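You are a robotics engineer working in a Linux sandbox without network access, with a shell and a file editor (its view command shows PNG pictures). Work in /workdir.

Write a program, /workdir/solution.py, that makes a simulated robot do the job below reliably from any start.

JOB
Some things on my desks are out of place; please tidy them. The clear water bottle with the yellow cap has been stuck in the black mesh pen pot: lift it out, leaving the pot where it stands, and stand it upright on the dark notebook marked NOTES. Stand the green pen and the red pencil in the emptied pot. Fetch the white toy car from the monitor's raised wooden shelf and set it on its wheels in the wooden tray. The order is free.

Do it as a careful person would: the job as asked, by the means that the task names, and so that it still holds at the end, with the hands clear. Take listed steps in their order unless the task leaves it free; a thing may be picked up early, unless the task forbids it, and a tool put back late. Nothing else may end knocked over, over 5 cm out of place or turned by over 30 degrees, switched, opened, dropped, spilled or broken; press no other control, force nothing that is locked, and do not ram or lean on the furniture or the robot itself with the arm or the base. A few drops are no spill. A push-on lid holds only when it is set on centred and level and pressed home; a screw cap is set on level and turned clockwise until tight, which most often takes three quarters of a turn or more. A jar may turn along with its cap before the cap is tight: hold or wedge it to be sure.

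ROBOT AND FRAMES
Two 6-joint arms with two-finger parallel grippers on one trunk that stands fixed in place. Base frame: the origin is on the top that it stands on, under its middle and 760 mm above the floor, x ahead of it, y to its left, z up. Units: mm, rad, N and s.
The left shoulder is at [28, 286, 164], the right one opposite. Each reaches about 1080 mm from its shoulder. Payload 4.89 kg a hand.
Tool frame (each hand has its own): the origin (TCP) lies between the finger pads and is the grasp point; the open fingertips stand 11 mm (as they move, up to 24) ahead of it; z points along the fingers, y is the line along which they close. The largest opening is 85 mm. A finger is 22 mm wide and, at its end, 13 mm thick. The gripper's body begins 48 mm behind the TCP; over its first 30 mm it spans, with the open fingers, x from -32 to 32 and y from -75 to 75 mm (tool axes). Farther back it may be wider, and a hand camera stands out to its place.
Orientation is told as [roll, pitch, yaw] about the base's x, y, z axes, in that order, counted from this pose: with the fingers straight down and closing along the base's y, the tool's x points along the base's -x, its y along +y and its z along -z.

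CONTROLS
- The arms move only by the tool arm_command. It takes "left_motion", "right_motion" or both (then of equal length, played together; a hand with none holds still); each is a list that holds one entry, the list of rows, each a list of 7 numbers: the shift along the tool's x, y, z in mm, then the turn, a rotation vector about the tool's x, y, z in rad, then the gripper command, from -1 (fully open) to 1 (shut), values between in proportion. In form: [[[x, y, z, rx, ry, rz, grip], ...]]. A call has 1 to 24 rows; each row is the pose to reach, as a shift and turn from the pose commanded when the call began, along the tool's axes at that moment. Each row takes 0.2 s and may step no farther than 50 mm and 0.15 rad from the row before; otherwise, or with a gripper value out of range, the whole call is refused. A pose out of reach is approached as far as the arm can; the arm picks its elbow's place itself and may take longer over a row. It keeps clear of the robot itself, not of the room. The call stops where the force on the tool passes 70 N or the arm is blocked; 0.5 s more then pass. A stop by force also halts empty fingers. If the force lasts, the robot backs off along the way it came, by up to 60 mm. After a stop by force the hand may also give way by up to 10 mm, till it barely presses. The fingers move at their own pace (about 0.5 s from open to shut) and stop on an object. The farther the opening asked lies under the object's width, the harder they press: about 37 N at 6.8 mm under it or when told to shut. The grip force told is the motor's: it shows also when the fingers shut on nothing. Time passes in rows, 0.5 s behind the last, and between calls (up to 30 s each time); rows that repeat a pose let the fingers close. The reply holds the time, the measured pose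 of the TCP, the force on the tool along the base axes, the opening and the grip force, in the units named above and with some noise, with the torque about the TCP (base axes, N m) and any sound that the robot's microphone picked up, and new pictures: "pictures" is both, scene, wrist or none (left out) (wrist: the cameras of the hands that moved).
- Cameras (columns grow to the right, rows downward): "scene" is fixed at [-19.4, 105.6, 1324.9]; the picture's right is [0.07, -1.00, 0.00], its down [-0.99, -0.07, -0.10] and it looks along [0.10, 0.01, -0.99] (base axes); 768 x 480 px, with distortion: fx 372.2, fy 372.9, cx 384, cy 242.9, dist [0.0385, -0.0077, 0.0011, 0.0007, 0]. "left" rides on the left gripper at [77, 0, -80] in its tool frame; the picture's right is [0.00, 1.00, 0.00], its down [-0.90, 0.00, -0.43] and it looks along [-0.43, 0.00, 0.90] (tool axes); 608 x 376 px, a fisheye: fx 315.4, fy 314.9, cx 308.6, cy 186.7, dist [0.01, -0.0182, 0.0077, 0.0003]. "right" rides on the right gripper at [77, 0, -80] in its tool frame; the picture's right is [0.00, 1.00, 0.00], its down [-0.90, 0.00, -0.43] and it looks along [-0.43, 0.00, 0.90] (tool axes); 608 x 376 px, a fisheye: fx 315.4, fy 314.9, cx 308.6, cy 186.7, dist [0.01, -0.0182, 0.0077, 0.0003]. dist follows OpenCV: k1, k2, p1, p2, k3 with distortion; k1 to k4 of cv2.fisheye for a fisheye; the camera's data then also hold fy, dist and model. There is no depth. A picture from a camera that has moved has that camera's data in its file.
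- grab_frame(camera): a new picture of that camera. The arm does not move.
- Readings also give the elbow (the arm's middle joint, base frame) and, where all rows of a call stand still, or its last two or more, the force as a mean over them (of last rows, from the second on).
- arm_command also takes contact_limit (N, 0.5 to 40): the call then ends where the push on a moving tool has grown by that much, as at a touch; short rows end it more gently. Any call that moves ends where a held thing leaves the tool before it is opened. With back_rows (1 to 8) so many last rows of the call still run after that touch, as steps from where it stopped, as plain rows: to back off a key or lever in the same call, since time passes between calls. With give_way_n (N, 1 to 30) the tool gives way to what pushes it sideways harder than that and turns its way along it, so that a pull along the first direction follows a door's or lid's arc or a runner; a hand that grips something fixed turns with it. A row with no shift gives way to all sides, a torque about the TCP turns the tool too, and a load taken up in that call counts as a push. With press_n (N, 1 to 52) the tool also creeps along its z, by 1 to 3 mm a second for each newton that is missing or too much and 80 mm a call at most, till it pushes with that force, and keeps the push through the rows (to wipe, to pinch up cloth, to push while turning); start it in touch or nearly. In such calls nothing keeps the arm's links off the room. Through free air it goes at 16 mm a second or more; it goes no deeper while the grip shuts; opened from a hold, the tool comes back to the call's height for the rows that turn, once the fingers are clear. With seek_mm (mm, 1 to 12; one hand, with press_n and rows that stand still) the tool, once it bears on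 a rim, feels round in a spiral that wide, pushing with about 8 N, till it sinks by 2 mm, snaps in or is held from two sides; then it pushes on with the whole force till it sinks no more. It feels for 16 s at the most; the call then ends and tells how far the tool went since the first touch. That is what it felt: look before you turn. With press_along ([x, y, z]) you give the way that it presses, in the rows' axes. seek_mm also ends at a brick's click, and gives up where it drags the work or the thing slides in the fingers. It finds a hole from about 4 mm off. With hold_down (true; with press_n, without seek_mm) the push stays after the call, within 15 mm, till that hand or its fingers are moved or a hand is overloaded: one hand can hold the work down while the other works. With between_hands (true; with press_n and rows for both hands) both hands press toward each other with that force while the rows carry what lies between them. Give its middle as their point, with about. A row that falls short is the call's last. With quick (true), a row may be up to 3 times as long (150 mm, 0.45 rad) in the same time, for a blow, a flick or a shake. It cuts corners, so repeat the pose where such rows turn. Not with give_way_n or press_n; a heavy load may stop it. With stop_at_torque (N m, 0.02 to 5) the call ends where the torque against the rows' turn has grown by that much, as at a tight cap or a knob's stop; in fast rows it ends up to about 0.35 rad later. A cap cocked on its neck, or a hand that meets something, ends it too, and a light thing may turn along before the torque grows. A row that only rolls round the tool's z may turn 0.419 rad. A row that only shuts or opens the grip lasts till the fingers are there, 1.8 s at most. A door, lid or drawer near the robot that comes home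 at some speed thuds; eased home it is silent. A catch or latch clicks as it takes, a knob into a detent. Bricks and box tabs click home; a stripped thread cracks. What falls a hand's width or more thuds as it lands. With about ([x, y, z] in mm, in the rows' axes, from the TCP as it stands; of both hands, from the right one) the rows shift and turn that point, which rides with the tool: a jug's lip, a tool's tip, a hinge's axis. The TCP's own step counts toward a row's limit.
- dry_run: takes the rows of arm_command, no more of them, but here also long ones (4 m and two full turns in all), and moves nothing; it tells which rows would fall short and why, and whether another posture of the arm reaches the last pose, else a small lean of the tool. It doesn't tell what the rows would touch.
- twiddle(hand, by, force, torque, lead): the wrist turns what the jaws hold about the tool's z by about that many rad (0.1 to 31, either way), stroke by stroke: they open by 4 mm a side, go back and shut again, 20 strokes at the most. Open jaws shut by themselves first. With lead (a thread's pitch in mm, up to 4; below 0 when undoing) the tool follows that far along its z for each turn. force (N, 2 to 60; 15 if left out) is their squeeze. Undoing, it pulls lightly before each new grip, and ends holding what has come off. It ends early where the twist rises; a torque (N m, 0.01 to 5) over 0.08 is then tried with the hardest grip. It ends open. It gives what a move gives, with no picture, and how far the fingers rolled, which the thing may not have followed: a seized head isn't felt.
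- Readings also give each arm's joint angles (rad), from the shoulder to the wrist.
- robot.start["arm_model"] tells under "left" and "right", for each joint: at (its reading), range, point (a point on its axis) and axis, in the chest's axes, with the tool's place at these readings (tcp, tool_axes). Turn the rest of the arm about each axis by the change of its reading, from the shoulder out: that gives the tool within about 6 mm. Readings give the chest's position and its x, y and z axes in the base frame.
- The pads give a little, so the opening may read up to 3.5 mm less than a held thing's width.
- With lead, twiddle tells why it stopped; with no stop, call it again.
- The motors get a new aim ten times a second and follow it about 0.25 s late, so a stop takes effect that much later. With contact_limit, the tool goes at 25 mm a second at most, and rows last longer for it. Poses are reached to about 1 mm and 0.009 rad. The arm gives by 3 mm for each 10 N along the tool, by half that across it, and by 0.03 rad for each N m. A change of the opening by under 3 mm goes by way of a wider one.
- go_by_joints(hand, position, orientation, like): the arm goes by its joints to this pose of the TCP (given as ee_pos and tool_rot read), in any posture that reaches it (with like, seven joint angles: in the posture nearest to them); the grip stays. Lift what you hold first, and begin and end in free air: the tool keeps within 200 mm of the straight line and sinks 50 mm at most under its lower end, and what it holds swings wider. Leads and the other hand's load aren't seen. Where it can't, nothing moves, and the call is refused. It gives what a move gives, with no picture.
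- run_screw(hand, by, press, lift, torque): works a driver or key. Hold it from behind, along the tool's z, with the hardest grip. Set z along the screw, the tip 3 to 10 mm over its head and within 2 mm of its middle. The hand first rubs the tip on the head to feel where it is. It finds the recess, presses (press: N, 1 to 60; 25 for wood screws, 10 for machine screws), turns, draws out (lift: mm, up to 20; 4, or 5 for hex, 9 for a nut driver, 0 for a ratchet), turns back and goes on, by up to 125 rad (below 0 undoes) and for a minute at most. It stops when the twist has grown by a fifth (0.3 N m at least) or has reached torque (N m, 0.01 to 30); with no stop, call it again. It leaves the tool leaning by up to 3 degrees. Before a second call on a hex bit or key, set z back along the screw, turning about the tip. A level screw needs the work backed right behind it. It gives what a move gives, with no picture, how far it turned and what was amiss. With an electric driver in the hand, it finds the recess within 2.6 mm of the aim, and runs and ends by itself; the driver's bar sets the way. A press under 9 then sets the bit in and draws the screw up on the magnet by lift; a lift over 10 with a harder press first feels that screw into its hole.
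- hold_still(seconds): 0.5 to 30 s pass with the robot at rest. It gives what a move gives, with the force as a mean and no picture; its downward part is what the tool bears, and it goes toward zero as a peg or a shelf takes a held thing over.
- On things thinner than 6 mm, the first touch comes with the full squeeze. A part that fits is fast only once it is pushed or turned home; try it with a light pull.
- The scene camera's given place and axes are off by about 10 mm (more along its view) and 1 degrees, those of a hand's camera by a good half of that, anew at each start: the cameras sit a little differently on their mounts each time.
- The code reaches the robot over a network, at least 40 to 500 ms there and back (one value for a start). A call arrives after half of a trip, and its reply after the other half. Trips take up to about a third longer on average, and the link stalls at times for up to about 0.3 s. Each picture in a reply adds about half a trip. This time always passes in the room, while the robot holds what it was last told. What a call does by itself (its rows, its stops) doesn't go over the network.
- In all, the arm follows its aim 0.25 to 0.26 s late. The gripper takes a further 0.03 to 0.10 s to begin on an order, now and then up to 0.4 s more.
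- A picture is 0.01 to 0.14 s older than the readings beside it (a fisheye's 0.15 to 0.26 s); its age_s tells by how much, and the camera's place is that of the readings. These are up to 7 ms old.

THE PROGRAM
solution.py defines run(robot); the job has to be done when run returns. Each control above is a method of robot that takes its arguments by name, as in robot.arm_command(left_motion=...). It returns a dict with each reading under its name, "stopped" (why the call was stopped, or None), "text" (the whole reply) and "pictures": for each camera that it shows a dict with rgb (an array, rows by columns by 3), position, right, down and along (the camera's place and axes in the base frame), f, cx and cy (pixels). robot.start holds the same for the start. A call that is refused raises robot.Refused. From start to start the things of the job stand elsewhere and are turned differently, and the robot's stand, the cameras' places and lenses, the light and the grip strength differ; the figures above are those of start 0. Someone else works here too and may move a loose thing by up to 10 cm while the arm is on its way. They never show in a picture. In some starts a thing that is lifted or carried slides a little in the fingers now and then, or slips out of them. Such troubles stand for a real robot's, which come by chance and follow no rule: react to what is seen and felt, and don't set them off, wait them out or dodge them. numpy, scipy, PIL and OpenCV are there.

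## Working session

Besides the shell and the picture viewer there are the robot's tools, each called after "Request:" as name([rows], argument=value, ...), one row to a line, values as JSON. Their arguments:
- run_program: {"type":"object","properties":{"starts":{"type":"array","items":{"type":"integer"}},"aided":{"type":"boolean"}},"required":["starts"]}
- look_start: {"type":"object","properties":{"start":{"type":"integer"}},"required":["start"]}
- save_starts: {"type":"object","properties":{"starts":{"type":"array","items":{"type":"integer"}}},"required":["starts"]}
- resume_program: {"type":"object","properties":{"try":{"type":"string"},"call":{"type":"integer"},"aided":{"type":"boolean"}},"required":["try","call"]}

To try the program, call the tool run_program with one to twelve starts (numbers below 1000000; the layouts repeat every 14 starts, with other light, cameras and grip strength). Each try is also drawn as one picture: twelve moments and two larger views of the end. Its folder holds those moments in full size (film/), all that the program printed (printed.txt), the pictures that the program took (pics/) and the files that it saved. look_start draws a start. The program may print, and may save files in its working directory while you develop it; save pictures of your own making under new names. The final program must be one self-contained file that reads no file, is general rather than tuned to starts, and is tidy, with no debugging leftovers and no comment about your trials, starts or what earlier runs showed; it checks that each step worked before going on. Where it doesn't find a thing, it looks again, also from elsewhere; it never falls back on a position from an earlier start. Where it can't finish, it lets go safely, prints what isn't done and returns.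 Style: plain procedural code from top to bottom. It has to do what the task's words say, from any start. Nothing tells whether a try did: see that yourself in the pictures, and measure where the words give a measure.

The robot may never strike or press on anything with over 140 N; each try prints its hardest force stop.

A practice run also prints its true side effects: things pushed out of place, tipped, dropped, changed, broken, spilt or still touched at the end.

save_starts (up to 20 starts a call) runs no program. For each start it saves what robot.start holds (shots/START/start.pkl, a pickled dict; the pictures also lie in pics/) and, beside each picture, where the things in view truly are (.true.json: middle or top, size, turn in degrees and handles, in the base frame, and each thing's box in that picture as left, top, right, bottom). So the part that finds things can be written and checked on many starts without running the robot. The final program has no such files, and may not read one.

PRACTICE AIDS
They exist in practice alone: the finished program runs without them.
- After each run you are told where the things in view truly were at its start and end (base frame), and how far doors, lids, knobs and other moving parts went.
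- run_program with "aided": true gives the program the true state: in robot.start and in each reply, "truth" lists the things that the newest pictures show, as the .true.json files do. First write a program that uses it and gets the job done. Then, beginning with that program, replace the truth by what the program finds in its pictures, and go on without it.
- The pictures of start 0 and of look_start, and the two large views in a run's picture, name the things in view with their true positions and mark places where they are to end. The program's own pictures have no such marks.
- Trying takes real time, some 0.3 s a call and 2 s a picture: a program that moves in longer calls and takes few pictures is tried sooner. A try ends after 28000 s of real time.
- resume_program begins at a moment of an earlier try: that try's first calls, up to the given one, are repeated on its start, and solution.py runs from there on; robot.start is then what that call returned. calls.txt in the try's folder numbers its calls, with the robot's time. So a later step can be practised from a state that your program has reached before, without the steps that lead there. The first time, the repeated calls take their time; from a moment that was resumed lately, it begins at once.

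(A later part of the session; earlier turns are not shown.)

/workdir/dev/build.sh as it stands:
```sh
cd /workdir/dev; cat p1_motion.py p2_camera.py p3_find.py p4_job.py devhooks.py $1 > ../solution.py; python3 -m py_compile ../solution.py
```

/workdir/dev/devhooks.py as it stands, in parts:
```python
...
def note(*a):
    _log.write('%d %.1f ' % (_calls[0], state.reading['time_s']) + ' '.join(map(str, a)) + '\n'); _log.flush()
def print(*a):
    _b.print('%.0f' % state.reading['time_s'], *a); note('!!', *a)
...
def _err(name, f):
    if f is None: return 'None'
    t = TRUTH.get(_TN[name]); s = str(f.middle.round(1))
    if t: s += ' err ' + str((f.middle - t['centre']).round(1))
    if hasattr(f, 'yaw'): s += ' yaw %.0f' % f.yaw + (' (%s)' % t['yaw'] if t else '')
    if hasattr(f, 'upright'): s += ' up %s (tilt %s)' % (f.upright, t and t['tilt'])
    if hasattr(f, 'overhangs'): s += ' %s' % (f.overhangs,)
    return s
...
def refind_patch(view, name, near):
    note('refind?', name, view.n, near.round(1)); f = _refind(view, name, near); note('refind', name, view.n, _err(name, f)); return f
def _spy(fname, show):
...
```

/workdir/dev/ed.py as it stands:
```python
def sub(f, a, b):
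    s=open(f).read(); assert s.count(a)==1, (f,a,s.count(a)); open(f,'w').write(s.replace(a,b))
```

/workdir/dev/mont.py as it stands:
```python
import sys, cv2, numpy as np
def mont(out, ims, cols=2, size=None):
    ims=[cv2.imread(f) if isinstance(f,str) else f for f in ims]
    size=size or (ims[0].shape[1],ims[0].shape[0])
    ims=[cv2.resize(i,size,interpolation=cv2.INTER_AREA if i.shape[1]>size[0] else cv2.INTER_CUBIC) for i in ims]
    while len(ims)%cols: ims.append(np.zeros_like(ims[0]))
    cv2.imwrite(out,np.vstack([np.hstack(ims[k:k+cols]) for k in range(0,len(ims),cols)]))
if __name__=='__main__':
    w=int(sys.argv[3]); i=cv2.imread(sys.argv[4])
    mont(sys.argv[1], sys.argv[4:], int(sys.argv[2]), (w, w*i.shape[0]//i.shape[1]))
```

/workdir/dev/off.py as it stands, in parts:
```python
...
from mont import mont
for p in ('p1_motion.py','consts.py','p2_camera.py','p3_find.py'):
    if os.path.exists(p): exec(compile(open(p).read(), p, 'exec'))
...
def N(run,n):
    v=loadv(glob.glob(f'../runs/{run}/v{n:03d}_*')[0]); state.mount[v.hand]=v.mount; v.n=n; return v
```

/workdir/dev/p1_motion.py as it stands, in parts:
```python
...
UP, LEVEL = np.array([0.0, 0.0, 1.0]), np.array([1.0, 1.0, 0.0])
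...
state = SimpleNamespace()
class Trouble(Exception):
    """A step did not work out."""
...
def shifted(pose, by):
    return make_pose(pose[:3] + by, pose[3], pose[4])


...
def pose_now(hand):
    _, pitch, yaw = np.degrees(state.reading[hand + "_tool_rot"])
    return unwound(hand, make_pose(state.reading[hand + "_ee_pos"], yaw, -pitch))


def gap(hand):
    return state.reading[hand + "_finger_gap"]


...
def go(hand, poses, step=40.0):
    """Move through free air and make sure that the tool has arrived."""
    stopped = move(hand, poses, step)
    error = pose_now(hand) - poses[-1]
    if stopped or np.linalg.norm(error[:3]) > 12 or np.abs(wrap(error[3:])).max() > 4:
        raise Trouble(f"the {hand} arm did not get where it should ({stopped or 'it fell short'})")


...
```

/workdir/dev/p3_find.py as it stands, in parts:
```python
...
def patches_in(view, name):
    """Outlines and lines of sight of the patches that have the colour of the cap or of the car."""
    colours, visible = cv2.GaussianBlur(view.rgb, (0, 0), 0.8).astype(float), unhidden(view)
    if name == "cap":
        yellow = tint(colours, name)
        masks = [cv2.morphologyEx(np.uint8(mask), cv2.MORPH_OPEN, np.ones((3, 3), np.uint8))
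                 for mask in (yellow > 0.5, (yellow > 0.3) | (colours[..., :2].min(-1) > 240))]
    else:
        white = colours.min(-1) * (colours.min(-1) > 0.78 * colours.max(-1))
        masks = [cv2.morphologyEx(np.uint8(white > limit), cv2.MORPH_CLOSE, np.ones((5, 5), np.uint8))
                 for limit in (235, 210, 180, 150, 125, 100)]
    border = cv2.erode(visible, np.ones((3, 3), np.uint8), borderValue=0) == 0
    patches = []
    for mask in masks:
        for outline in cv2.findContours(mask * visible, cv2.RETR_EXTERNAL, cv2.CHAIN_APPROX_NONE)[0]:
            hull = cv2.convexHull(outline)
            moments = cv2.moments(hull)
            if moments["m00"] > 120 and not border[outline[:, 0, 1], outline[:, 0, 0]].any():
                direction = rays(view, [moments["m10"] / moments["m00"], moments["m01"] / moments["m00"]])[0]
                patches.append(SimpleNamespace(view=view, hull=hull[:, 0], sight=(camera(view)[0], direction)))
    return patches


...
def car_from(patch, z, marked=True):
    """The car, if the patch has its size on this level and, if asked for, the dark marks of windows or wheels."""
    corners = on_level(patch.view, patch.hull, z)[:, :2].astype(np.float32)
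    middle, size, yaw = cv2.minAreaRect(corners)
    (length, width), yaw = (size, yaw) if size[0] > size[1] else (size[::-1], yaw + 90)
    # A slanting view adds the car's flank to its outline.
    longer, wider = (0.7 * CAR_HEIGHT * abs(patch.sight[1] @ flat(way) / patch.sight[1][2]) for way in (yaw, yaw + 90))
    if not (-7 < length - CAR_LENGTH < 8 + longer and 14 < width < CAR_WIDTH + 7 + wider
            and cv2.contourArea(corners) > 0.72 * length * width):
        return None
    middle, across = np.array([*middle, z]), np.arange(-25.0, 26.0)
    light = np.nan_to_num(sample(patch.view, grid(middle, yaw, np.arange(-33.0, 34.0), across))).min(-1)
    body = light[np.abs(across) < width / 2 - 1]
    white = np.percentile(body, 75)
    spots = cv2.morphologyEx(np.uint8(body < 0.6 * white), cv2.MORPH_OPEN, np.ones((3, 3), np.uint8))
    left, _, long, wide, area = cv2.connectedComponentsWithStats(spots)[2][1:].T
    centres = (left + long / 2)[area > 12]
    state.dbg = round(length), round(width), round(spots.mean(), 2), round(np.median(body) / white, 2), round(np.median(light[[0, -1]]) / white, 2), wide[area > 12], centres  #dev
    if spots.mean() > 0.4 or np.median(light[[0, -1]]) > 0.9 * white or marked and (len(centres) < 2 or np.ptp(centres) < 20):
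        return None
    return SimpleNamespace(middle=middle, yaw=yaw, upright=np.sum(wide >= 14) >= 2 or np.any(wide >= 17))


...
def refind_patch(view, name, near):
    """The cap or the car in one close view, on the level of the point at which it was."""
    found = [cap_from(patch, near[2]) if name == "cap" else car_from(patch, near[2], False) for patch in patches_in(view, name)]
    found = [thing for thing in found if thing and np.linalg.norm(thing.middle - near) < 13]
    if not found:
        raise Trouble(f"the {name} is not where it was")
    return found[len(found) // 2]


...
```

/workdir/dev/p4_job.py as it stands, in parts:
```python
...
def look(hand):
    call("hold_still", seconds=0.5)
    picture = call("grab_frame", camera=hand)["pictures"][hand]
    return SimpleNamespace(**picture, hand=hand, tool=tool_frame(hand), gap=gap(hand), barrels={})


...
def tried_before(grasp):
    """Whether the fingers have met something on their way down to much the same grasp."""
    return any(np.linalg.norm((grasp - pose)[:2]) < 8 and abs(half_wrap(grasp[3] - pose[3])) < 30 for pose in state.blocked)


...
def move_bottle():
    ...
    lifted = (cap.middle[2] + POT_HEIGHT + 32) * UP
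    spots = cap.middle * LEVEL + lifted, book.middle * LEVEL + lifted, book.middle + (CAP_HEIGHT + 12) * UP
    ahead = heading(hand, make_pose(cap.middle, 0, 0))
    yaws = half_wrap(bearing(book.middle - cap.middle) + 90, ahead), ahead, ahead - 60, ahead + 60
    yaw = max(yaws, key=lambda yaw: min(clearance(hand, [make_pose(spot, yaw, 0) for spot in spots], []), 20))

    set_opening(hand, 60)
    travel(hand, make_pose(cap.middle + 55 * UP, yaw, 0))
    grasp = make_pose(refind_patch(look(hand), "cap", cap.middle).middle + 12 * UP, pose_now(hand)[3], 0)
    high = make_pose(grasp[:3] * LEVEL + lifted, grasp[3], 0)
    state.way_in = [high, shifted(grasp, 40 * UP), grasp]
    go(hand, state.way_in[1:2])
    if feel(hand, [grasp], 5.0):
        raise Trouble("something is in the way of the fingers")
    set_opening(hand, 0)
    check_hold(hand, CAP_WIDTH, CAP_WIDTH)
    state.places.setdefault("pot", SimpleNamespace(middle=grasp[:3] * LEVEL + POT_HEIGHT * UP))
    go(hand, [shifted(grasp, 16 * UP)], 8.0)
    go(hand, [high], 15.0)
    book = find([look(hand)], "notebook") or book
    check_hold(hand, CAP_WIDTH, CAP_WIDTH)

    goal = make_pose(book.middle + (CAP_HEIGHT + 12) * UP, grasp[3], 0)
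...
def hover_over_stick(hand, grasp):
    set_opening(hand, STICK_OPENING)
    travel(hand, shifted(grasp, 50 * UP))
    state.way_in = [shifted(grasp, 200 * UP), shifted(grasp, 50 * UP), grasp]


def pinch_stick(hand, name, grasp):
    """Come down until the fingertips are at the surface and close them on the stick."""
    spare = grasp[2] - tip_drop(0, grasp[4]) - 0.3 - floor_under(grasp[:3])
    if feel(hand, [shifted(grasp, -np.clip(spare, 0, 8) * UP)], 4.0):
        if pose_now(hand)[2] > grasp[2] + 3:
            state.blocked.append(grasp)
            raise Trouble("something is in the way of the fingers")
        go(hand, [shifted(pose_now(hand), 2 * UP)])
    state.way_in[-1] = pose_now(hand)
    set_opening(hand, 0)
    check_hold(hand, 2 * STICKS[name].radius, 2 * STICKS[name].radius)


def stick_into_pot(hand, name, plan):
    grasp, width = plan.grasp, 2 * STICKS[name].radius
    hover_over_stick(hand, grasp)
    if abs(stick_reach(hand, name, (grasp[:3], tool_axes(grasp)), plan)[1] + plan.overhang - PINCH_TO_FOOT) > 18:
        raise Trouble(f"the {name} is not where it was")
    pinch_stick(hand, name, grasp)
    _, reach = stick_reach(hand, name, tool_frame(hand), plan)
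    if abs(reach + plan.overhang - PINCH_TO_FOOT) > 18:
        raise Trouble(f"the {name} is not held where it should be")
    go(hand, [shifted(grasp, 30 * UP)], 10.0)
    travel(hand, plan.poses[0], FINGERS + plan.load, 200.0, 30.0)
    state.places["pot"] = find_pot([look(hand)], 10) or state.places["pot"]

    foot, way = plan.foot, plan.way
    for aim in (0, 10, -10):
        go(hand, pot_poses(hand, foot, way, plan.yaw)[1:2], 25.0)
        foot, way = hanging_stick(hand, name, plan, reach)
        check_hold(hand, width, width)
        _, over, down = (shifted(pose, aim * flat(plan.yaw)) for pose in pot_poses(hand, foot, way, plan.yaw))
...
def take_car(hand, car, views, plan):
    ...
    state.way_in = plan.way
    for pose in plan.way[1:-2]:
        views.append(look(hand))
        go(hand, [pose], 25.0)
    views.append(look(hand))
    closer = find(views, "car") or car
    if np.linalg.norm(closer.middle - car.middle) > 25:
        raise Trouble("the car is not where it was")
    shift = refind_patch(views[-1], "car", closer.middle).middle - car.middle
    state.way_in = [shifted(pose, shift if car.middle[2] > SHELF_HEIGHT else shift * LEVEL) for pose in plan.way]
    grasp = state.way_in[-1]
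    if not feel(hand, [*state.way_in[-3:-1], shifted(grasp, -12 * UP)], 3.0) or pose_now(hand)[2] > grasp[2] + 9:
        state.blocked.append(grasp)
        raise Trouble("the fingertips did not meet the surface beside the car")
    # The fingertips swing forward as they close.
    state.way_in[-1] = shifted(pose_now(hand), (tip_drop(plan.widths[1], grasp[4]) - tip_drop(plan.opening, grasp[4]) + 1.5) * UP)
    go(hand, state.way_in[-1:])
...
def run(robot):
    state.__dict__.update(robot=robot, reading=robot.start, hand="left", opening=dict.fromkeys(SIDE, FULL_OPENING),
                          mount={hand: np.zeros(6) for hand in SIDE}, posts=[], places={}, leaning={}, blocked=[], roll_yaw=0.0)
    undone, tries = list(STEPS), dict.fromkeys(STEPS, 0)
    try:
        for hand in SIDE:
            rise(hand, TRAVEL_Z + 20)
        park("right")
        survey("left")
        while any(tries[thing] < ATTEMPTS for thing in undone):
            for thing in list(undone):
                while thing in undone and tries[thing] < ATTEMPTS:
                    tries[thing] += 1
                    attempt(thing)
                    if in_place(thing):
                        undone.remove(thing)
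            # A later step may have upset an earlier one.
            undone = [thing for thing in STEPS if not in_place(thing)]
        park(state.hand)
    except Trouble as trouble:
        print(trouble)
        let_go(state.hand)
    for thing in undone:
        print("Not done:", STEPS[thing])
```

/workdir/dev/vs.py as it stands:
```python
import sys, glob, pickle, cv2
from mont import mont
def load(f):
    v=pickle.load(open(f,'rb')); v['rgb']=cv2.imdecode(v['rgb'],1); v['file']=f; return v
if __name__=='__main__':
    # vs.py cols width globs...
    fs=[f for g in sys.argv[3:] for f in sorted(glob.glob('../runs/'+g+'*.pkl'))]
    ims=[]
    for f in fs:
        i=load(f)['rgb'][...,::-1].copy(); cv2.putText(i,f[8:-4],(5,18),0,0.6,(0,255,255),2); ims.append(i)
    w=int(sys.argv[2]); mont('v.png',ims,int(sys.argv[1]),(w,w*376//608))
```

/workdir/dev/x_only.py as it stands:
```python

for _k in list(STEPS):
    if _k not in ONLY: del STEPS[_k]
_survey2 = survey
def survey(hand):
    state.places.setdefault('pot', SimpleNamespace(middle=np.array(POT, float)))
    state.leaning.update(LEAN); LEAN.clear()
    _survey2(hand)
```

View /workdir/dev/v.png

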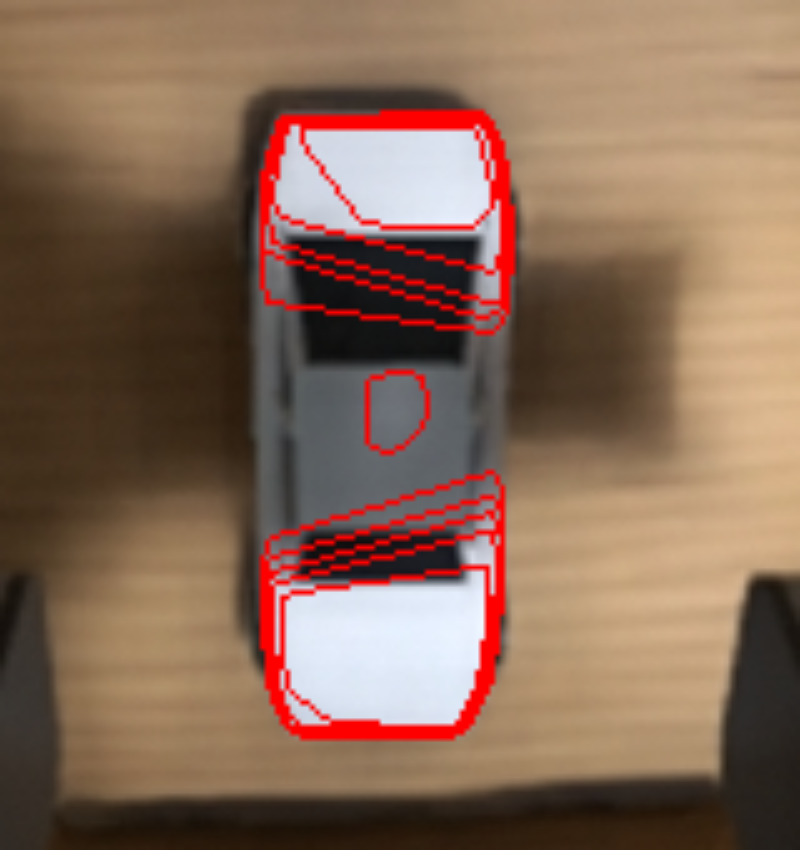

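```bash
cd /workdir/dev; cat > t.py <<'EOF'
from ed import sub
sub('p3_find.py','(235, 210, 180, 150, 125, 100)]','(235, 210, 180, 150, 125, 100, 75)]')
sub('p3_find.py','''    if spots.mean() > 0.4 or np.median(light[[0, -1]]) > 0.9 * white or marked and (len(centres) < 2 or np.ptp(centres) < 20):''',
'''    if np.median(light[[0, -1]]) > 0.9 * white or marked and (spots.mean() > 0.4 or len(centres) < 2 or np.ptp(centres) < 20):''')
sub('p3_find.py','''    """The cap or the car in one close view, on the level of the point at which it was."""''',
'''    """The middle of the cap or the car in one close view. If two searches have led here, that outweighs this view."""''')
sub('p3_find.py','''    found = [thing for thing in found if thing and np.linalg.norm(thing.middle - near) < 13]
    if not found:
        raise Trouble(f"the {name} is not where it was")
    return found[len(found) // 2]
''','''    found = [thing.middle for thing in found if thing and np.linalg.norm(thing.middle - near) < 13]
    if not found and all(np.linalg.norm((near - place)[:2]) > 10 for place in state.missed):
        state.missed.append(near.copy())
        raise Trouble(f"the {name} is not where it was")
    return np.median(found or [near], axis=0)
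''')
sub('p4_job.py','refind_patch(look(hand), "cap", cap.middle).middle +','refind_patch(look(hand), "cap", cap.middle) +')
sub('p4_job.py','refind_patch(views[-1], "car", closer.middle).middle -','refind_patch(views[-1], "car", closer.middle) -')
sub('p4_job.py','blocked=[], roll_yaw=0.0)','blocked=[], missed=[],\n                          roll_yaw=0.0)')
sub('p4_job.py','''    """Whether the fingers have met something on their way down to much the same grasp."""''','''    """Whether much the same grasp has already come to nothing."""''')
sub('p4_job.py','''    state.way_in = [shifted(grasp, 200 * UP), shifted(grasp, 50 * UP), grasp]
''','''    state.way_in = [shifted(grasp, 200 * UP), shifted(grasp, 50 * UP), grasp]
    state.blocked.append(grasp)
''')
sub('p4_job.py','''            state.blocked.append(grasp)
            raise Trouble("something is in the way of the fingers")
        go(''','''            raise Trouble("something is in the way of the fingers")
        go(''')
sub('p4_job.py','''is not held where it should be")
''','''is not held where it should be")
    state.blocked.pop()
''')
sub('devhooks.py',"note('refind', name, view.n, _err(name, f))","note('refind', name, view.n, _err(name, SimpleNamespace(middle=f)))")
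EOF
python3 t.py
cat > x.py <<'EOF'
ONLY=['car']; POT=[400,0,96]; LEAN={}
EOF
cat x_only.py >> x.py; cat >> x.py <<'EOF'
_locate = locate; _fake = [1]
def locate(hand, name, least=2):
    if name == 'car' and 'car' not in state.places:
        state.places['car'] = SimpleNamespace(middle=np.array([513., 63, 18]))
    f, v = _locate(hand, name, least)
    if name == 'car' and _fake:
        if TRUTH['toy coupe']['tilt'] > 30: _fake.clear()
        else: f.upright = False
    return f, v
EOF
sh build.sh x.py; cat > t.py <<'EOF'
from off import *
state.places={}; state.missed=[]
print(refind_patch(N('025_start42',26),'car',np.array([524.8,60.8,9.6])))
EOF
python3 t.py
```

```text
[523.31567383  61.9335022    9.6       ]
```

Request:
resume_program(try="023_start42", call=143, aided=true)

```text
start 42: the program ran to its end; ended at 1262 s after 659 calls; force stops 0; side effects: car white tipped; car white was dropped, not set down; picture: runs/026_start42/film.png
truly, at the start (base frame, mm): water bottle middle [400.0, 0.0, 111.0], turned 0.0 degrees; notebook middle [440.0, -160.0, 7.0], turned -88.0 degrees; pen middle [108.0, 7.0, 5.0], turned -103.0 degrees; pen pot top [400.0, 0.0, 4.0], turned 0.0 degrees; pencil middle [122.0, -89.0, 4.0], turned 1.0 degrees; toy coupe middle [-53.0, 947.0, 167.0], turned 4.0 degrees; wooden tray top [530.0, 60.0, 6.0], turned 90.0 degrees; spray bottle trigger middle [563.0, -270.0, 225.0], turned to -0.0 degrees (shut 0.0, open 20.0); spray bottle middle [600.0, -270.0, 135.0], turned 0.0 degrees; lid middle [400.0, 0.0, 214.0], turned 0.0 degrees; guitar capo middle [512.0, -312.0, 6.0], turned 100.0 degrees; capo jaw middle [526.0, -310.0, 6.0], turned to -0.0 degrees (shut 0.0, open 25.0); power strip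 switch middle [652.0, 215.0, 40.0], turned to 12.0 degrees (shut -12.0, open 12.0); wooden tray middle [530.0, 60.0, 23.0], turned 90.0 degrees; harmonica middle [400.0, 200.0, 11.0], turned -105.0 degrees; drive gain knob middle [316.0, -298.0, 43.0], turned to 135.0 degrees (shut 0.0, open 270.0)
truly, at the end (base frame, mm): water bottle middle [435.0, -161.0, 120.0], turned 0.0 degrees; notebook middle [440.0, -160.0, 7.0], turned -88.0 degrees; pen middle [108.0, 7.0, 5.0], turned -103.0 degrees; pen pot top [400.0, 0.0, 4.0], turned 0.0 degrees; pencil middle [122.0, -89.0, 4.0], turned 1.0 degrees; toy coupe middle [225.0, -223.0, 9.0], turned -93.0 degrees; wooden tray top [530.0, 60.0, 6.0], turned 90.0 degrees; microphone middle [320.0, 1090.0, 529.0], turned 0.0 degrees; microphone boom middle [672.0, 1027.0, 504.0], turned to -0.1 degrees (shut 0.0, open 40.0); studio speaker middle [97.0, 1036.0, 247.0], turned -17.0 degrees
truly, parts that move: spray bottle trigger turns from 0 (shut) to 20 (open) degrees: -0 at the start, -0 to -0 on the way, -0 at the end; capo jaw turns from 0 (shut) to 25 (open) degrees: -0 at the start, -0 to -0 on the way, -0 at the end; power strip switch turns from -12 (shut) to 12 (open) degrees: 12 at the start, 12 to 12 on the way, 12 at the end; drive gain knob turns from 0 (shut) to 270 (open) degrees: 135 at the start, 135 to 135 on the way, 135 at the end; tempo dial turns from 0 (shut) to 270 (open) degrees: 67.5 at the start, 67.5 to 67.5 on the way, 67.5 at the end; metronome switch turns from -12 (shut) to 12 (open) degrees: -12 at the start, -12 to -12 on the way, -12 at the end; drive pedal footswitch slides from 0 (shut) to 2 (open) mm: -0 at the start, -0 to -0 on the way, -0 at the end; drive tone knob turns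 from 0 (shut) to 270 (open) degrees: 135 at the start, 135 to 135 on the way, 135 at the end
362 car into the tray: the left arm did not get where it should (stopped in row 1 (left hand): the held thing left the tool; the commanded pose is now the measured one)
542 car into the tray: stopped in row 1 (left hand): the held thing left the tool; the commanded pose is now the measured one
610 car into the tray: the car is not where it was
700 car into the tray: the left arm did not get where it should (stopped in row 9 (left hand): the held thing left the tool; the commanded pose is now the measured one)
800 car into the tray: the car is not where it was
881 car into the tray: the fingertips did not meet the surface beside the car
1002 car into the tray: the left arm did not get where it should (stopped in row 8 (left hand): the held thing left the tool; the commanded pose is now the measured one)
1083 car into the tray: the car is not where it was
1191 car into the tray: the fingers are 11 mm apart and do not hold it as they should
1192 while backing off: the left arm did not get where it should (stopped in row 3 (left hand): the held thing left the tool; the commanded pose is now the measured one)
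1262 Not done: car into the tray
```

```bash
cd /workdir/dev; cut -c1-190 ../runs/026_start42/log.txt | grep -v "find_pot\|find pot\|find tray\|refind?" | tail -n +9
```

```text
78 331.5 reach_from_above [ 521.   62.   29. -183.  -25.] 55.0 False 11
79 334.2 set_opening 55.0 55.1 [514.4  -5.4 320.7 -25.2 -10. ]
86 345.2 find car 23-26 [525.2  61.6  10.7] err [-0.8 -1.4 -7.3] yaw 178 (178.0) up True (tilt 0) 
86 345.2 refind car 26 [524.4  62.7  10.7] err [-1.6 -0.3 -7.3]
87 350.8 stop stopped in row 19 (left hand): the force on the tool changed by as muc [520.3, 63.3, 28.6] [-0.5, 0.1, 0.2]
89 353.0 set_opening 0 26.7 [ 520.3   63.6   33.8 -182.6  -24.8]
92 355.5 dry left hand would fall short: row 4, 5, 6 (row 4: joint 6 at its end (1 is at the shoulder); short by 62.0 mm and 2.025 rad; another posture of the arm reaches th
93 355.5 dry left hand would fall short: row 4, 5, 6 (row 4: joint 6 at its end (1 is at the shoulder); short by 38.0 mm and 1.222 rad; another posture of the arm reaches th
94 355.5 free_spot [ 170. -200.   20. -180.   35.]
95 362.0 stop stopped in row 1 (left hand): the held thing left the tool; the comman [519.8, 62.8, 115.2] [-1.6, 0.2, 0.3]
95 362.0 !! car into the tray: the left arm did not get where it should (stopped in row 1 (left hand): the held thing left the tool; the commanded pose is now the measured one)
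96 363.4 set_opening 25.1 24.9 [ 519.5   63.   114.7 -182.8  -25.1]
105 377.3 find car 27-28 [532.1  40.7  19.6] err [-0.9 -0.3  4.6] yaw 6 (5.0) up False (tilt 180) 
117 391.7 find car 31-32 [531.5  40.9  19.4] err [-1.5 -0.1  4.4] yaw 6 (5.0) up False (tilt 180) 
118 391.7 reach_from_above [ 528.   41.   29. -174.  -25.] 55.0 False -9
119 395.2 set_opening 55.0 54.8 [533.2 -26.1 320.2 -25.8 -10.2]
126 406.0 find car 31-34 [531.2  40.5  19.5] err [-1.8 -0.5  4.5] yaw 7 (5.0) up False (tilt 180) 
126 406.0 refind car 34 [531.3  40.3  19.5] err [-1.7 -0.7  4.5]
127 412.6 stop stopped in row 19 (left hand): the force on the tool changed by as muc [526.1, 40.7, 28.7] [-0.2, 0.0, 1.5]
129 414.9 set_opening 0 26.7 [ 526.4   41.1   33.6 -174.   -24.9]
132 417.3 free_spot [ 130. -200.   20.   -0.   35.]
137 440.6 stop stopped in row 18 (left hand): the force on the tool changed by as muc [129.4, -199.8, 28.5] [0.0, 0.5, 1.3]
139 442.8 set_opening 54.7 54.2 [ 129.  -199.4   29.3   90.2  -25.2]
147 456.9 find car 35-36 None 
150 460.1 find car 35-37 None 
153 465.9 find car 35-38 None 
156 470.4 find car 35-39 [ 127.8 -207.9   16.6] err [-2.2 -0.9  7.6] yaw 89 (-90.0) up False (tilt 180) 
168 486.9 find car 42-43 None 
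171 490.1 find car 42-44 None 
174 495.9 find car 42-45 None 
177 500.7 find car 42-46 [ 127.5 -208.2   16.4] err [-2.5 -1.2  7.4] yaw 87 (-90.0) up False (tilt 180) 
178 500.7 reach_from_above [ 131. -208.   15.   -3.  -50.] 85.0 True 64
179 504.5 set_opening 85.0 85.1 [452.8 -86.  400.1 -72.2 -19.9]
186 516.0 find car 42-48 [ 131.4 -205.7   15.7] err [1.4 1.3 6.7] yaw 89 (-90.0) up False (tilt 180) 
186 516.0 refind car 48 [ 131.4 -205.7   15.7] err [1.4 1.3 6.7]
187 523.5 stop stopped in row 20 (left hand): the force on the tool changed by as muc [134.8, -205.5, 15.5] [-0.6, -0.7, 0.2]
189 525.8 set_opening 0 74.4 [ 134.3 -206.4   20.4   -3.3  -50.2]
192 528.2 free_spot [ 130. -200.   20.   -0.   35.]
195 541.5 stop stopped in row 1 (left hand): the held thing left the tool; the comman [130.3, -200.0, 83.4] [-0.2, -0.4, -0.6]
195 541.5 !! car into the tray: stopped in row 1 (left hand): the held thing left the tool; the commanded pose is now the measured one
196 543.0 set_opening 25.0 24.9 [ 130.3 -200.    83.1    0.2   35. ]
204 556.6 find car 49-50 [ 288.  -181.9   10.1] err [-1.   0.1 -1.9] yaw 118 (-63.0) up True (tilt 0) 
222 582.4 find car 55-56 None 
225 585.5 find car 55-57 None 
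228 588.9 find car 55-58 None 
231 592.9 find car 55-59 None 
234 598.3 find car 55-60 [ 286.8 -180.3   11.9] err [-2.2  1.7 -0.1] yaw 119 (-63.0) up True (tilt 0) 
235 598.3 reach_from_above [ 289. -184.   22.  -61.  -10.] 55.0 False 25
236 602.0 set_opening 55.0 54.9 [486.2 224.7 400.1 -24.9 -20. ]
242 610.5 find car 55-62 [ 286.8 -180.3   11.9] err [-2.2  1.7 -0.1] yaw 119 (-63.0) up True (tilt 0) 
242 610.5 !! car into the tray: the car is not where it was
250 621.1 find car 63-64 None 
253 624.3 find car 63-65 None 
256 627.8 find car 63-66 None 
259 631.9 find car 63-67 None 
262 637.4 find car 63-68 [ 287.7 -181.8    8.3] err [-1.3  0.2 -3.7] yaw 119 (-63.0) up True (tilt 0) 
274 655.1 find car 71-72 None 
277 658.3 find car 71-73 None 
280 661.9 find car 71-74 None 
283 666.1 find car 71-75 None 
286 671.7 find car 71-76 [ 287.3 -181.1   12.5] err [-1.7  0.9  0.5] yaw 118 (-63.0) up True (tilt 0) 
287 671.7 reach_from_above [ 289. -185.   22.  -62.  -10.] 55.0 False 25
288 675.1 set_opening 55.0 54.9 [483.5 223.6 404.4 -24.8 -20. ]
294 683.6 find car 71-78 [ 287.3 -181.1   12.5] err [-1.7  0.9  0.5] yaw 118 (-63.0) up True (tilt 0) 
294 683.6 refind car 78 [ 287.3 -181.1   12.5] err [-1.7  0.9  0.5]
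295 690.3 stop stopped in row 19 (left hand): the force on the tool changed by as muc [289.1, -185.5, 21.5] [-0.5, 0.7, 0.8]
297 692.5 set_opening 0 27.1 [ 288.1 -185.2   26.6  -62.4  -10.3]
300 699.9 stop stopped in row 9 (left hand): the held thing left the tool; the comman [289.0, -186.4, 286.4] [-0.6, 0.6, 0.9]
300 699.9 SOUND thud
300 699.9 !! car into the tray: the left arm did not get where it should (stopped in row 9 (left hand): the held thing left the tool; the commanded pose is now the measured one)
301 701.3 set_opening 25.1 24.7 [ 288.9 -186.1  285.4  -61.9   -9.9]
308 708.0 find car 79-80 None 
311 711.2 find car 79-81 None 
314 714.8 find car 79-82 None 
317 718.9 find car 79-83 None 
320 724.5 find car 79-84 None 
323 729.8 find car 80-85 None 
326 735.9 find car 81-86 None 
329 740.8 find car 82-87 None 
332 747.2 find car 83-88 None 
335 752.9 find car 84-89 [ 310.6 -185.8   15.5] err [-2.4 -2.8  6.5] yaw 76 (-106.0) up False (tilt 180) 
347 770.3 find car 92-93 None 
350 773.5 find car 92-94 None 
353 777.2 find car 92-95 None 
356 781.4 find car 92-96 None 
359 787.1 find car 92-97 [ 310.4 -183.3   15.3] err [-2.6 -0.3  6.3] yaw 75 (-106.0) up False (tilt 180) 
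360 787.1 reach_from_above [ 311. -179.   22.   75.  -10.] 55.0 False 25
361 791.0 set_opening 55.0 54.8 [485.4 220.5 399.6 -24.6 -19.9]
367 799.8 find car 92-99 [ 310.8 -183.2   12.9] err [-2.2 -0.2  3.9] yaw 75 (-106.0) up False (tilt 180) 
367 799.8 !! car into the tray: the car is not where it was
375 814.7 find car 100-101 None 
378 818.0 find car 100-102 None 
381 821.6 find car 100-103 None 
384 825.7 find car 100-104 None 
387 831.4 find car 100-105 [ 310.6 -184.1   16.7] err [-2.4 -1.1  7.7] yaw 75 (-106.0) up False (tilt 180) 
399 847.1 find car 108-109 None 
402 850.4 find car 108-110 None 
405 853.8 find car 108-111 None 
408 857.9 find car 108-112 None 
411 863.5 find car 108-113 [ 310.4 -183.5   16.8] err [-2.6 -0.5  7.8] yaw 74 (-106.0) up False (tilt 180) 
412 863.5 reach_from_above [ 311. -180.   22.   74.  -10.] 55.0 False 25
413 867.1 set_opening 55.0 54.8 [483.2 221.  398.7 -25.1 -19.6]
419 875.9 find car 108-115 [ 310.4 -183.5   16.8] err [-2.6 -0.5  7.8] yaw 74 (-106.0) up False (tilt 180) 
419 875.9 refind car 115 [ 310.4 -183.5   16.8] err [-2.6 -0.5  7.8]
420 881.2 stop stopped in row 15 (left hand): the force on the tool changed by as muc [312.7, -181.4, 34.5] [0.2, 0.9, 1.4]
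420 881.2 !! car into the tray: the fingertips did not meet the surface beside the car
428 894.6 find car 116-117 None 
431 897.8 find car 116-118 None 
434 901.3 find car 116-119 None 
437 905.4 find car 116-120 None 
440 910.8 find car 116-121 None 
443 916.1 find car 117-122 None 
446 922.0 find car 118-123 None 
449 927.2 find car 119-124 None 
452 933.9 find car 120-125 None 
455 939.6 find car 121-126 [ 310.5 -185.8   15.7] err [-2.5 -2.8  6.7] yaw 76 (-106.0) up False (tilt 180) 
467 956.9 find car 129-130 None 
470 960.1 find car 129-131 None 
473 963.7 find car 129-132 None 
476 967.8 find car 129-133 [ 310.4 -182.9   15.8] err [-2.6  0.1  6.8] yaw 74 (-106.0) up False (tilt 180) 
477 967.8 reach_from_above [ 307. -182.   15. -196.  -25.] 85.0 False 15
478 971.3 set_opening 85.0 85.0 [242.7 -87.  320.3 -56.   -9.8]
485 982.1 find car 129-135 [ 310.4 -182.9   15.8] err [-2.6  0.1  6.8] yaw 74 (-106.0) up False (tilt 180) 
485 982.1 refind car 135 [ 310.8 -187.    15.8] err [-2.2 -4.   6.8]
486 988.4 stop stopped in row 19 (left hand): the force on the tool changed by as muc [307.3, -186.3, 18.5] [-0.1, 0.4, 1.6]
488 990.7 set_opening 0 74.0 [ 307.9 -186.5   24.1 -195.6  -24.8]
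491 993.1 dry left hand would fall short: row 2, 3, 4 (row 2: joint 6 at its end (1 is at the shoulder); short by 132.0 mm and 2.147 rad; another posture of the arm reaches t
492 993.1 dry left hand would fall short: row 2, 3, 4 (row 2: joint 6 at its end (1 is at the shoulder); short by 113.0 mm and 1.344 rad; another posture of the arm reaches t
493 993.1 free_spot [ 170. -200.   20. -180.   35.]
494 1001.6 stop stopped in row 8 (left hand): the held thing left the tool; the comman [170.5, -199.9, 127.7] [-0.2, 0.0, -0.1]
494 1001.6 SOUND thud
494 1001.6 !! car into the tray: the left arm did not get where it should (stopped in row 8 (left hand): the held thing left the tool; the commanded pose is now the measured one)
495 1003.1 set_opening 25.1 24.6 [ 170.5 -199.9  127.7 -179.9  -25.1]
502 1014.0 find car 136-137 None 
505 1017.1 find car 136-138 None 
508 1020.6 find car 136-139 None 
511 1024.8 find car 136-140 None 
514 1030.8 find car 136-141 [ 238.  -195.8   20.4] err [-1.   0.2 11.4] yaw 85 (-97.0) up False (tilt 180) 
526 1046.4 find car 144-145 None 
529 1049.5 find car 144-146 None 
532 1053.0 find car 144-147 None 
535 1057.1 find car 144-148 None 
538 1062.6 find car 144-149 None 
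541 1067.8 find car 145-150 [ 236.6 -196.3   16.7] err [-2.4 -0.3  7.7] yaw 84 (-97.0) up False (tilt 180) 
542 1067.8 reach_from_above [ 233. -196.   15. -186.  -50.] 85.0 True 52
543 1072.4 set_opening 85.0 85.0 [457.1 -83.6 401.4 -71.7 -20. ]
549 1083.2 find car 145-152 [ 236.6 -196.3   16.7] err [-2.4 -0.3  7.7] yaw 84 (-97.0) up False (tilt 180) 
549 1083.2 !! car into the tray: the car is not where it was
557 1099.9 find car 153-154 None 
560 1103.0 find car 153-155 None 
563 1106.5 find car 153-156 None 
566 1110.8 find car 153-157 None 
569 1116.8 find car 153-158 None 
572 1122.8 find car 154-159 [ 238.5 -195.2   21.8] err [-0.5  0.8 12.8] yaw 83 (-97.0) up False (tilt 180) 
584 1140.3 find car 162-163 None 
587 1143.5 find car 162-164 None 
590 1147.2 find car 162-165 None 
593 1151.5 find car 162-166 None 
596 1157.5 find car 162-167 None 
599 1163.3 find car 163-168 [ 237.  -196.    18.4] err [-2.  -0.   9.4] yaw 83 (-97.0) up False (tilt 180) 
600 1163.3 reach_from_above [ 237. -192.   23.   83.  -25.] 55.0 False 25
601 1167.7 set_opening 55.0 55.1 [455.5 -85.  399.1 -71.7 -19.9]
608 1179.0 find car 163-170 [ 237.  -196.    18.4] err [-2.  -0.   9.4] yaw 83 (-97.0) up False (tilt 180) 
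608 1179.0 refind car 170 [ 237.  -196.    18.4] err [-2.  -0.   9.4]
609 1186.1 stop stopped in row 18 (left hand): the force on the tool changed by as muc [237.2, -190.9, 23.0] [-0.2, -0.2, 1.3]
611 1188.8 set_opening 0 26.9 [ 237.4 -190.3   27.5   82.8  -24.8]
613 1191.2 !! car into the tray: the fingers are 11 mm apart and do not hold it as they should
614 1192.3 stop stopped in row 3 (left hand): the held thing left the tool; the comman [237.8, -191.7, 111.2] [0.4, 0.0, -0.9]
614 1192.3 !! while backing off: the left arm did not get where it should (stopped in row 3 (left hand): the held thing left the tool; the commanded pose is now the measured one)
615 1193.7 set_opening 25.0 24.9 [ 237.8 -191.6  111.    82.9  -25.3]
624 1207.1 find car 171-172 None 
627 1210.3 find car 171-173 None 
630 1213.8 find car 171-174 None 
633 1217.9 find car 171-175 None 
636 1223.3 find car 171-176 None 
639 1228.3 find car 172-177 [ 222.5 -223.1   17.3] err [-2.5 -0.1  8.3] yaw 87 (-93.0) up False (tilt 180) 
645 1235.9 find car 178-179 None 
648 1239.1 find car 178-180 None 
651 1242.2 find car 178-181 None 
654 1248.0 find car 178-182 None 
657 1253.2 find car 178-183 [ 223.1 -222.9   17.6] err [-1.9  0.1  8.6] yaw 86 (-93.0) up False (tilt 180) 
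659 1262.4 !! Not done: car into the tray
```

```bash
cd /workdir/runs/026_start42; ls | grep -v pkl; sed -n '228,242p' calls.txt | cut -c1-260; cd ../../dev; python3 vs.py 4 456 '026_start42/v04[2-8]' '026_start42/v05[5-9]' '026_start42/v06[0-2]' '026_start42/v09[89]' '026_start42/v15[12]' '026_start42/v170'
```

```text
calls.txt
film
film.png
log.txt
pics
printed.txt
solution.py
228 345.2 s hold_still
229 345.3 s grab_frame
230 350.8 s arm_command
231 351.6 s arm_command
232 353.0 s arm_command
233 354.1 s arm_command
234 355.5 s arm_command
235 359.5 s dry_run
236 359.9 s dry_run
237 360.8 s dry_run
238 362.0 s arm_command
239 363.4 s arm_command
240 365.3 s arm_command
241 366.5 s arm_command
242 371.7 s arm_command
```

View /workdir/dev/v.png

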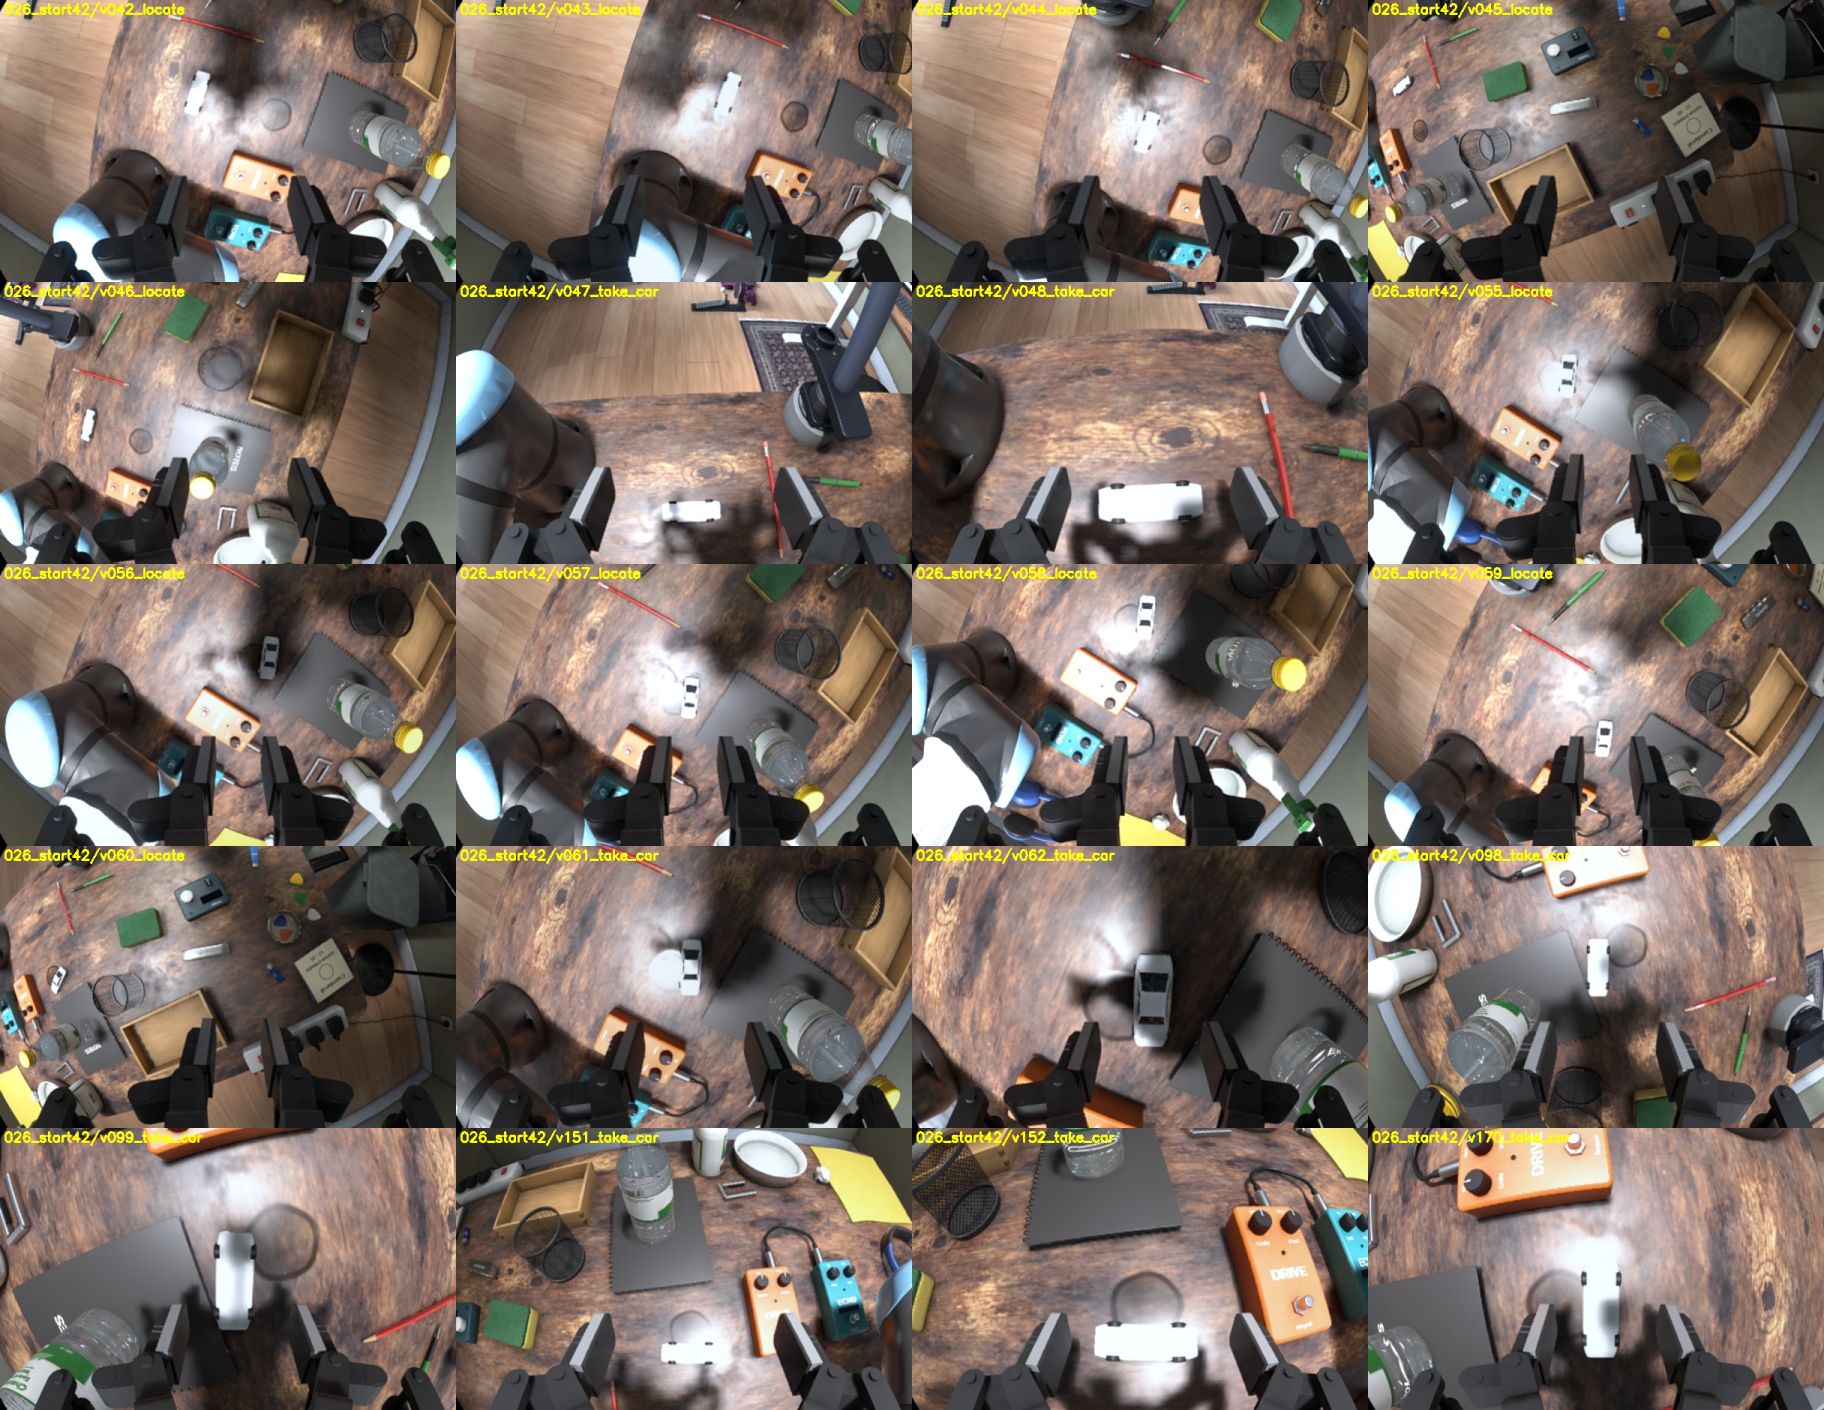

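```bash
cd /workdir/dev; grep -n "find car" ../runs/022_start44/log.txt | cut -c1-120; cat >> devhooks.py <<'EOF'
_call2 = call
def call(control, **kw):
    r = _call2(control, **kw)
    if globals().get('VERBOSE') and control == 'arm_command' and state.opening[state.hand] < 30 and gap(state.hand) > 3 and state.reading[state.hand + '_finger_force'] > 3:
        note('   held', gap(state.hand), state.reading[state.hand + '_finger_force'], pose_now(state.hand).round())
    return r
EOF
sed -i 's/^ONLY=.*/ONLY=["car"]; POT=[400,0,96]; LEAN={}; VERBOSE=1; ATTEMPTS=7/' x.py; sh build.sh x.py
```

```text
7:59 63.5 find car [13, 15, 17] [-54.2 950.  164. ] err [-1.2  3.  -3. ] yaw 5 (4.0) up True 
22:107 157.6 find car [29, 30] None 
23:110 160.6 find car [29, 30, 31] [-53.6 951.  163.4] err [-0.6  4.  -3.6] yaw 2 (4.0) up True 
25:120 173.7 find car [29, 30, 31, 32, 33, 34] [-53.3 945.4 163.9] err [-0.3 -1.6 -3.1] yaw 3 (4.0) up True 
26:120 173.7 refind car 34 [-53.3 945.4 163.9] err [-0.3 -1.6 -3.1] yaw 3 (4.0) up True
32:142 220.9 find car [36, 37] [521.8  63.3  15.7] err [-0.2  0.3 -2.3] yaw 0 (180.0) up True 
69:239 373.5 find car [62, 63] [521.9  62.9  14.9] err [-0.1 -0.1 -3.1] yaw 0 (180.0) up True 
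```

Request:
resume_program(try="022_start44", call=142, aided=true)

```text
start 44: the program ran to its end; ended at 1706 s after 875 calls; force stops 0; side effects: car white tipped; picture: runs/027_start44/film.png
truly, at the start (base frame, mm): water bottle middle [400.0, 0.0, 111.0], turned 0.0 degrees; notebook middle [550.0, -141.0, 7.0], turned -89.0 degrees; pen middle [69.0, -188.0, 5.0], turned 172.0 degrees; pen pot top [400.0, 0.0, 4.0], turned 0.0 degrees; pencil middle [133.0, 77.0, 4.0], turned -138.0 degrees; toy coupe middle [-53.0, 947.0, 167.0], turned 4.0 degrees; wooden tray top [530.0, 60.0, 6.0], turned 90.0 degrees; spray bottle trigger middle [563.0, -270.0, 225.0], turned to -0.0 degrees (shut 0.0, open 20.0); power strip switch middle [652.0, 215.0, 40.0], turned to 12.0 degrees (shut -12.0, open 12.0); spray bottle middle [600.0, -270.0, 135.0], turned 0.0 degrees; lid middle [400.0, 0.0, 214.0], turned 0.0 degrees; aa battery middle [501.0, 314.0, 7.0], turned 20.0 degrees; wooden tray middle [530.0, 60.0, 23.0], turned 90.0 degrees; harmonica middle [400.0, 200.0, 11.0], turned -105.0 degrees; guitar string box middle [541.0, 418.0, 12.0], turned -81.0 degrees; drive gain knob middle [316.0, -298.0, 43.0], turned to 135.0 degrees (shut 0.0, open 270.0)
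truly, at the end (base frame, mm): water bottle middle [544.0, -139.0, 120.0], turned 0.0 degrees; notebook middle [550.0, -141.0, 7.0], turned -89.0 degrees; pen middle [69.0, -188.0, 5.0], turned 172.0 degrees; pen pot top [400.0, 0.0, 4.0], turned 0.0 degrees; pencil middle [133.0, 77.0, 4.0], turned -138.0 degrees; toy coupe middle [210.0, -121.0, 12.0], turned -46.0 degrees; wooden tray top [530.0, 60.0, 6.0], turned 90.0 degrees; studio speaker middle [97.0, 1036.0, 247.0], turned -17.0 degrees
truly, parts that move: spray bottle trigger turns from 0 (shut) to 20 (open) degrees: -0 at the start, -0 to -0 on the way, -0 at the end; power strip switch turns from -12 (shut) to 12 (open) degrees: 12 at the start, 12 to 12 on the way, 12 at the end; drive gain knob turns from 0 (shut) to 270 (open) degrees: 135 at the start, 135 to 135 on the way, 135 at the end; drive tone knob turns from 0 (shut) to 270 (open) degrees: 135 at the start, 135 to 135 on the way, 135 at the end; capo jaw turns from 0 (shut) to 25 (open) degrees: -0 at the start, -0 to -0 on the way, -0 at the end; tempo dial turns from 0 (shut) to 270 (open) degrees: 67.5 at the start, 67.5 to 67.5 on the way, 67.5 at the end; metronome switch turns from -12 (shut) to 12 (open) degrees: -12 at the start, -12 to -12 on the way, -12 at the end; drive pedal footswitch slides from 0 (shut) to 2 (open) mm: -0 at the start, -0 to -0 on the way, -0 at the end
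349 car into the tray: the left arm did not get where it should (stopped in row 1 (left hand): the held thing left the tool; the commanded pose is now the measured one)
392 car into the tray: the car is not where it was
581 the car is nowhere to be seen
711 car into the tray: the car is nowhere to be seen
968 car into the tray: the car is nowhere to be seen
1086 the car is nowhere to be seen
1221 car into the tray: the car is nowhere to be seen
1336 the car is nowhere to be seen
1471 car into the tray: the car is nowhere to be seen
1589 the car is nowhere to be seen
1702 the car is nowhere to be seen
1706 Not done: car into the tray
```

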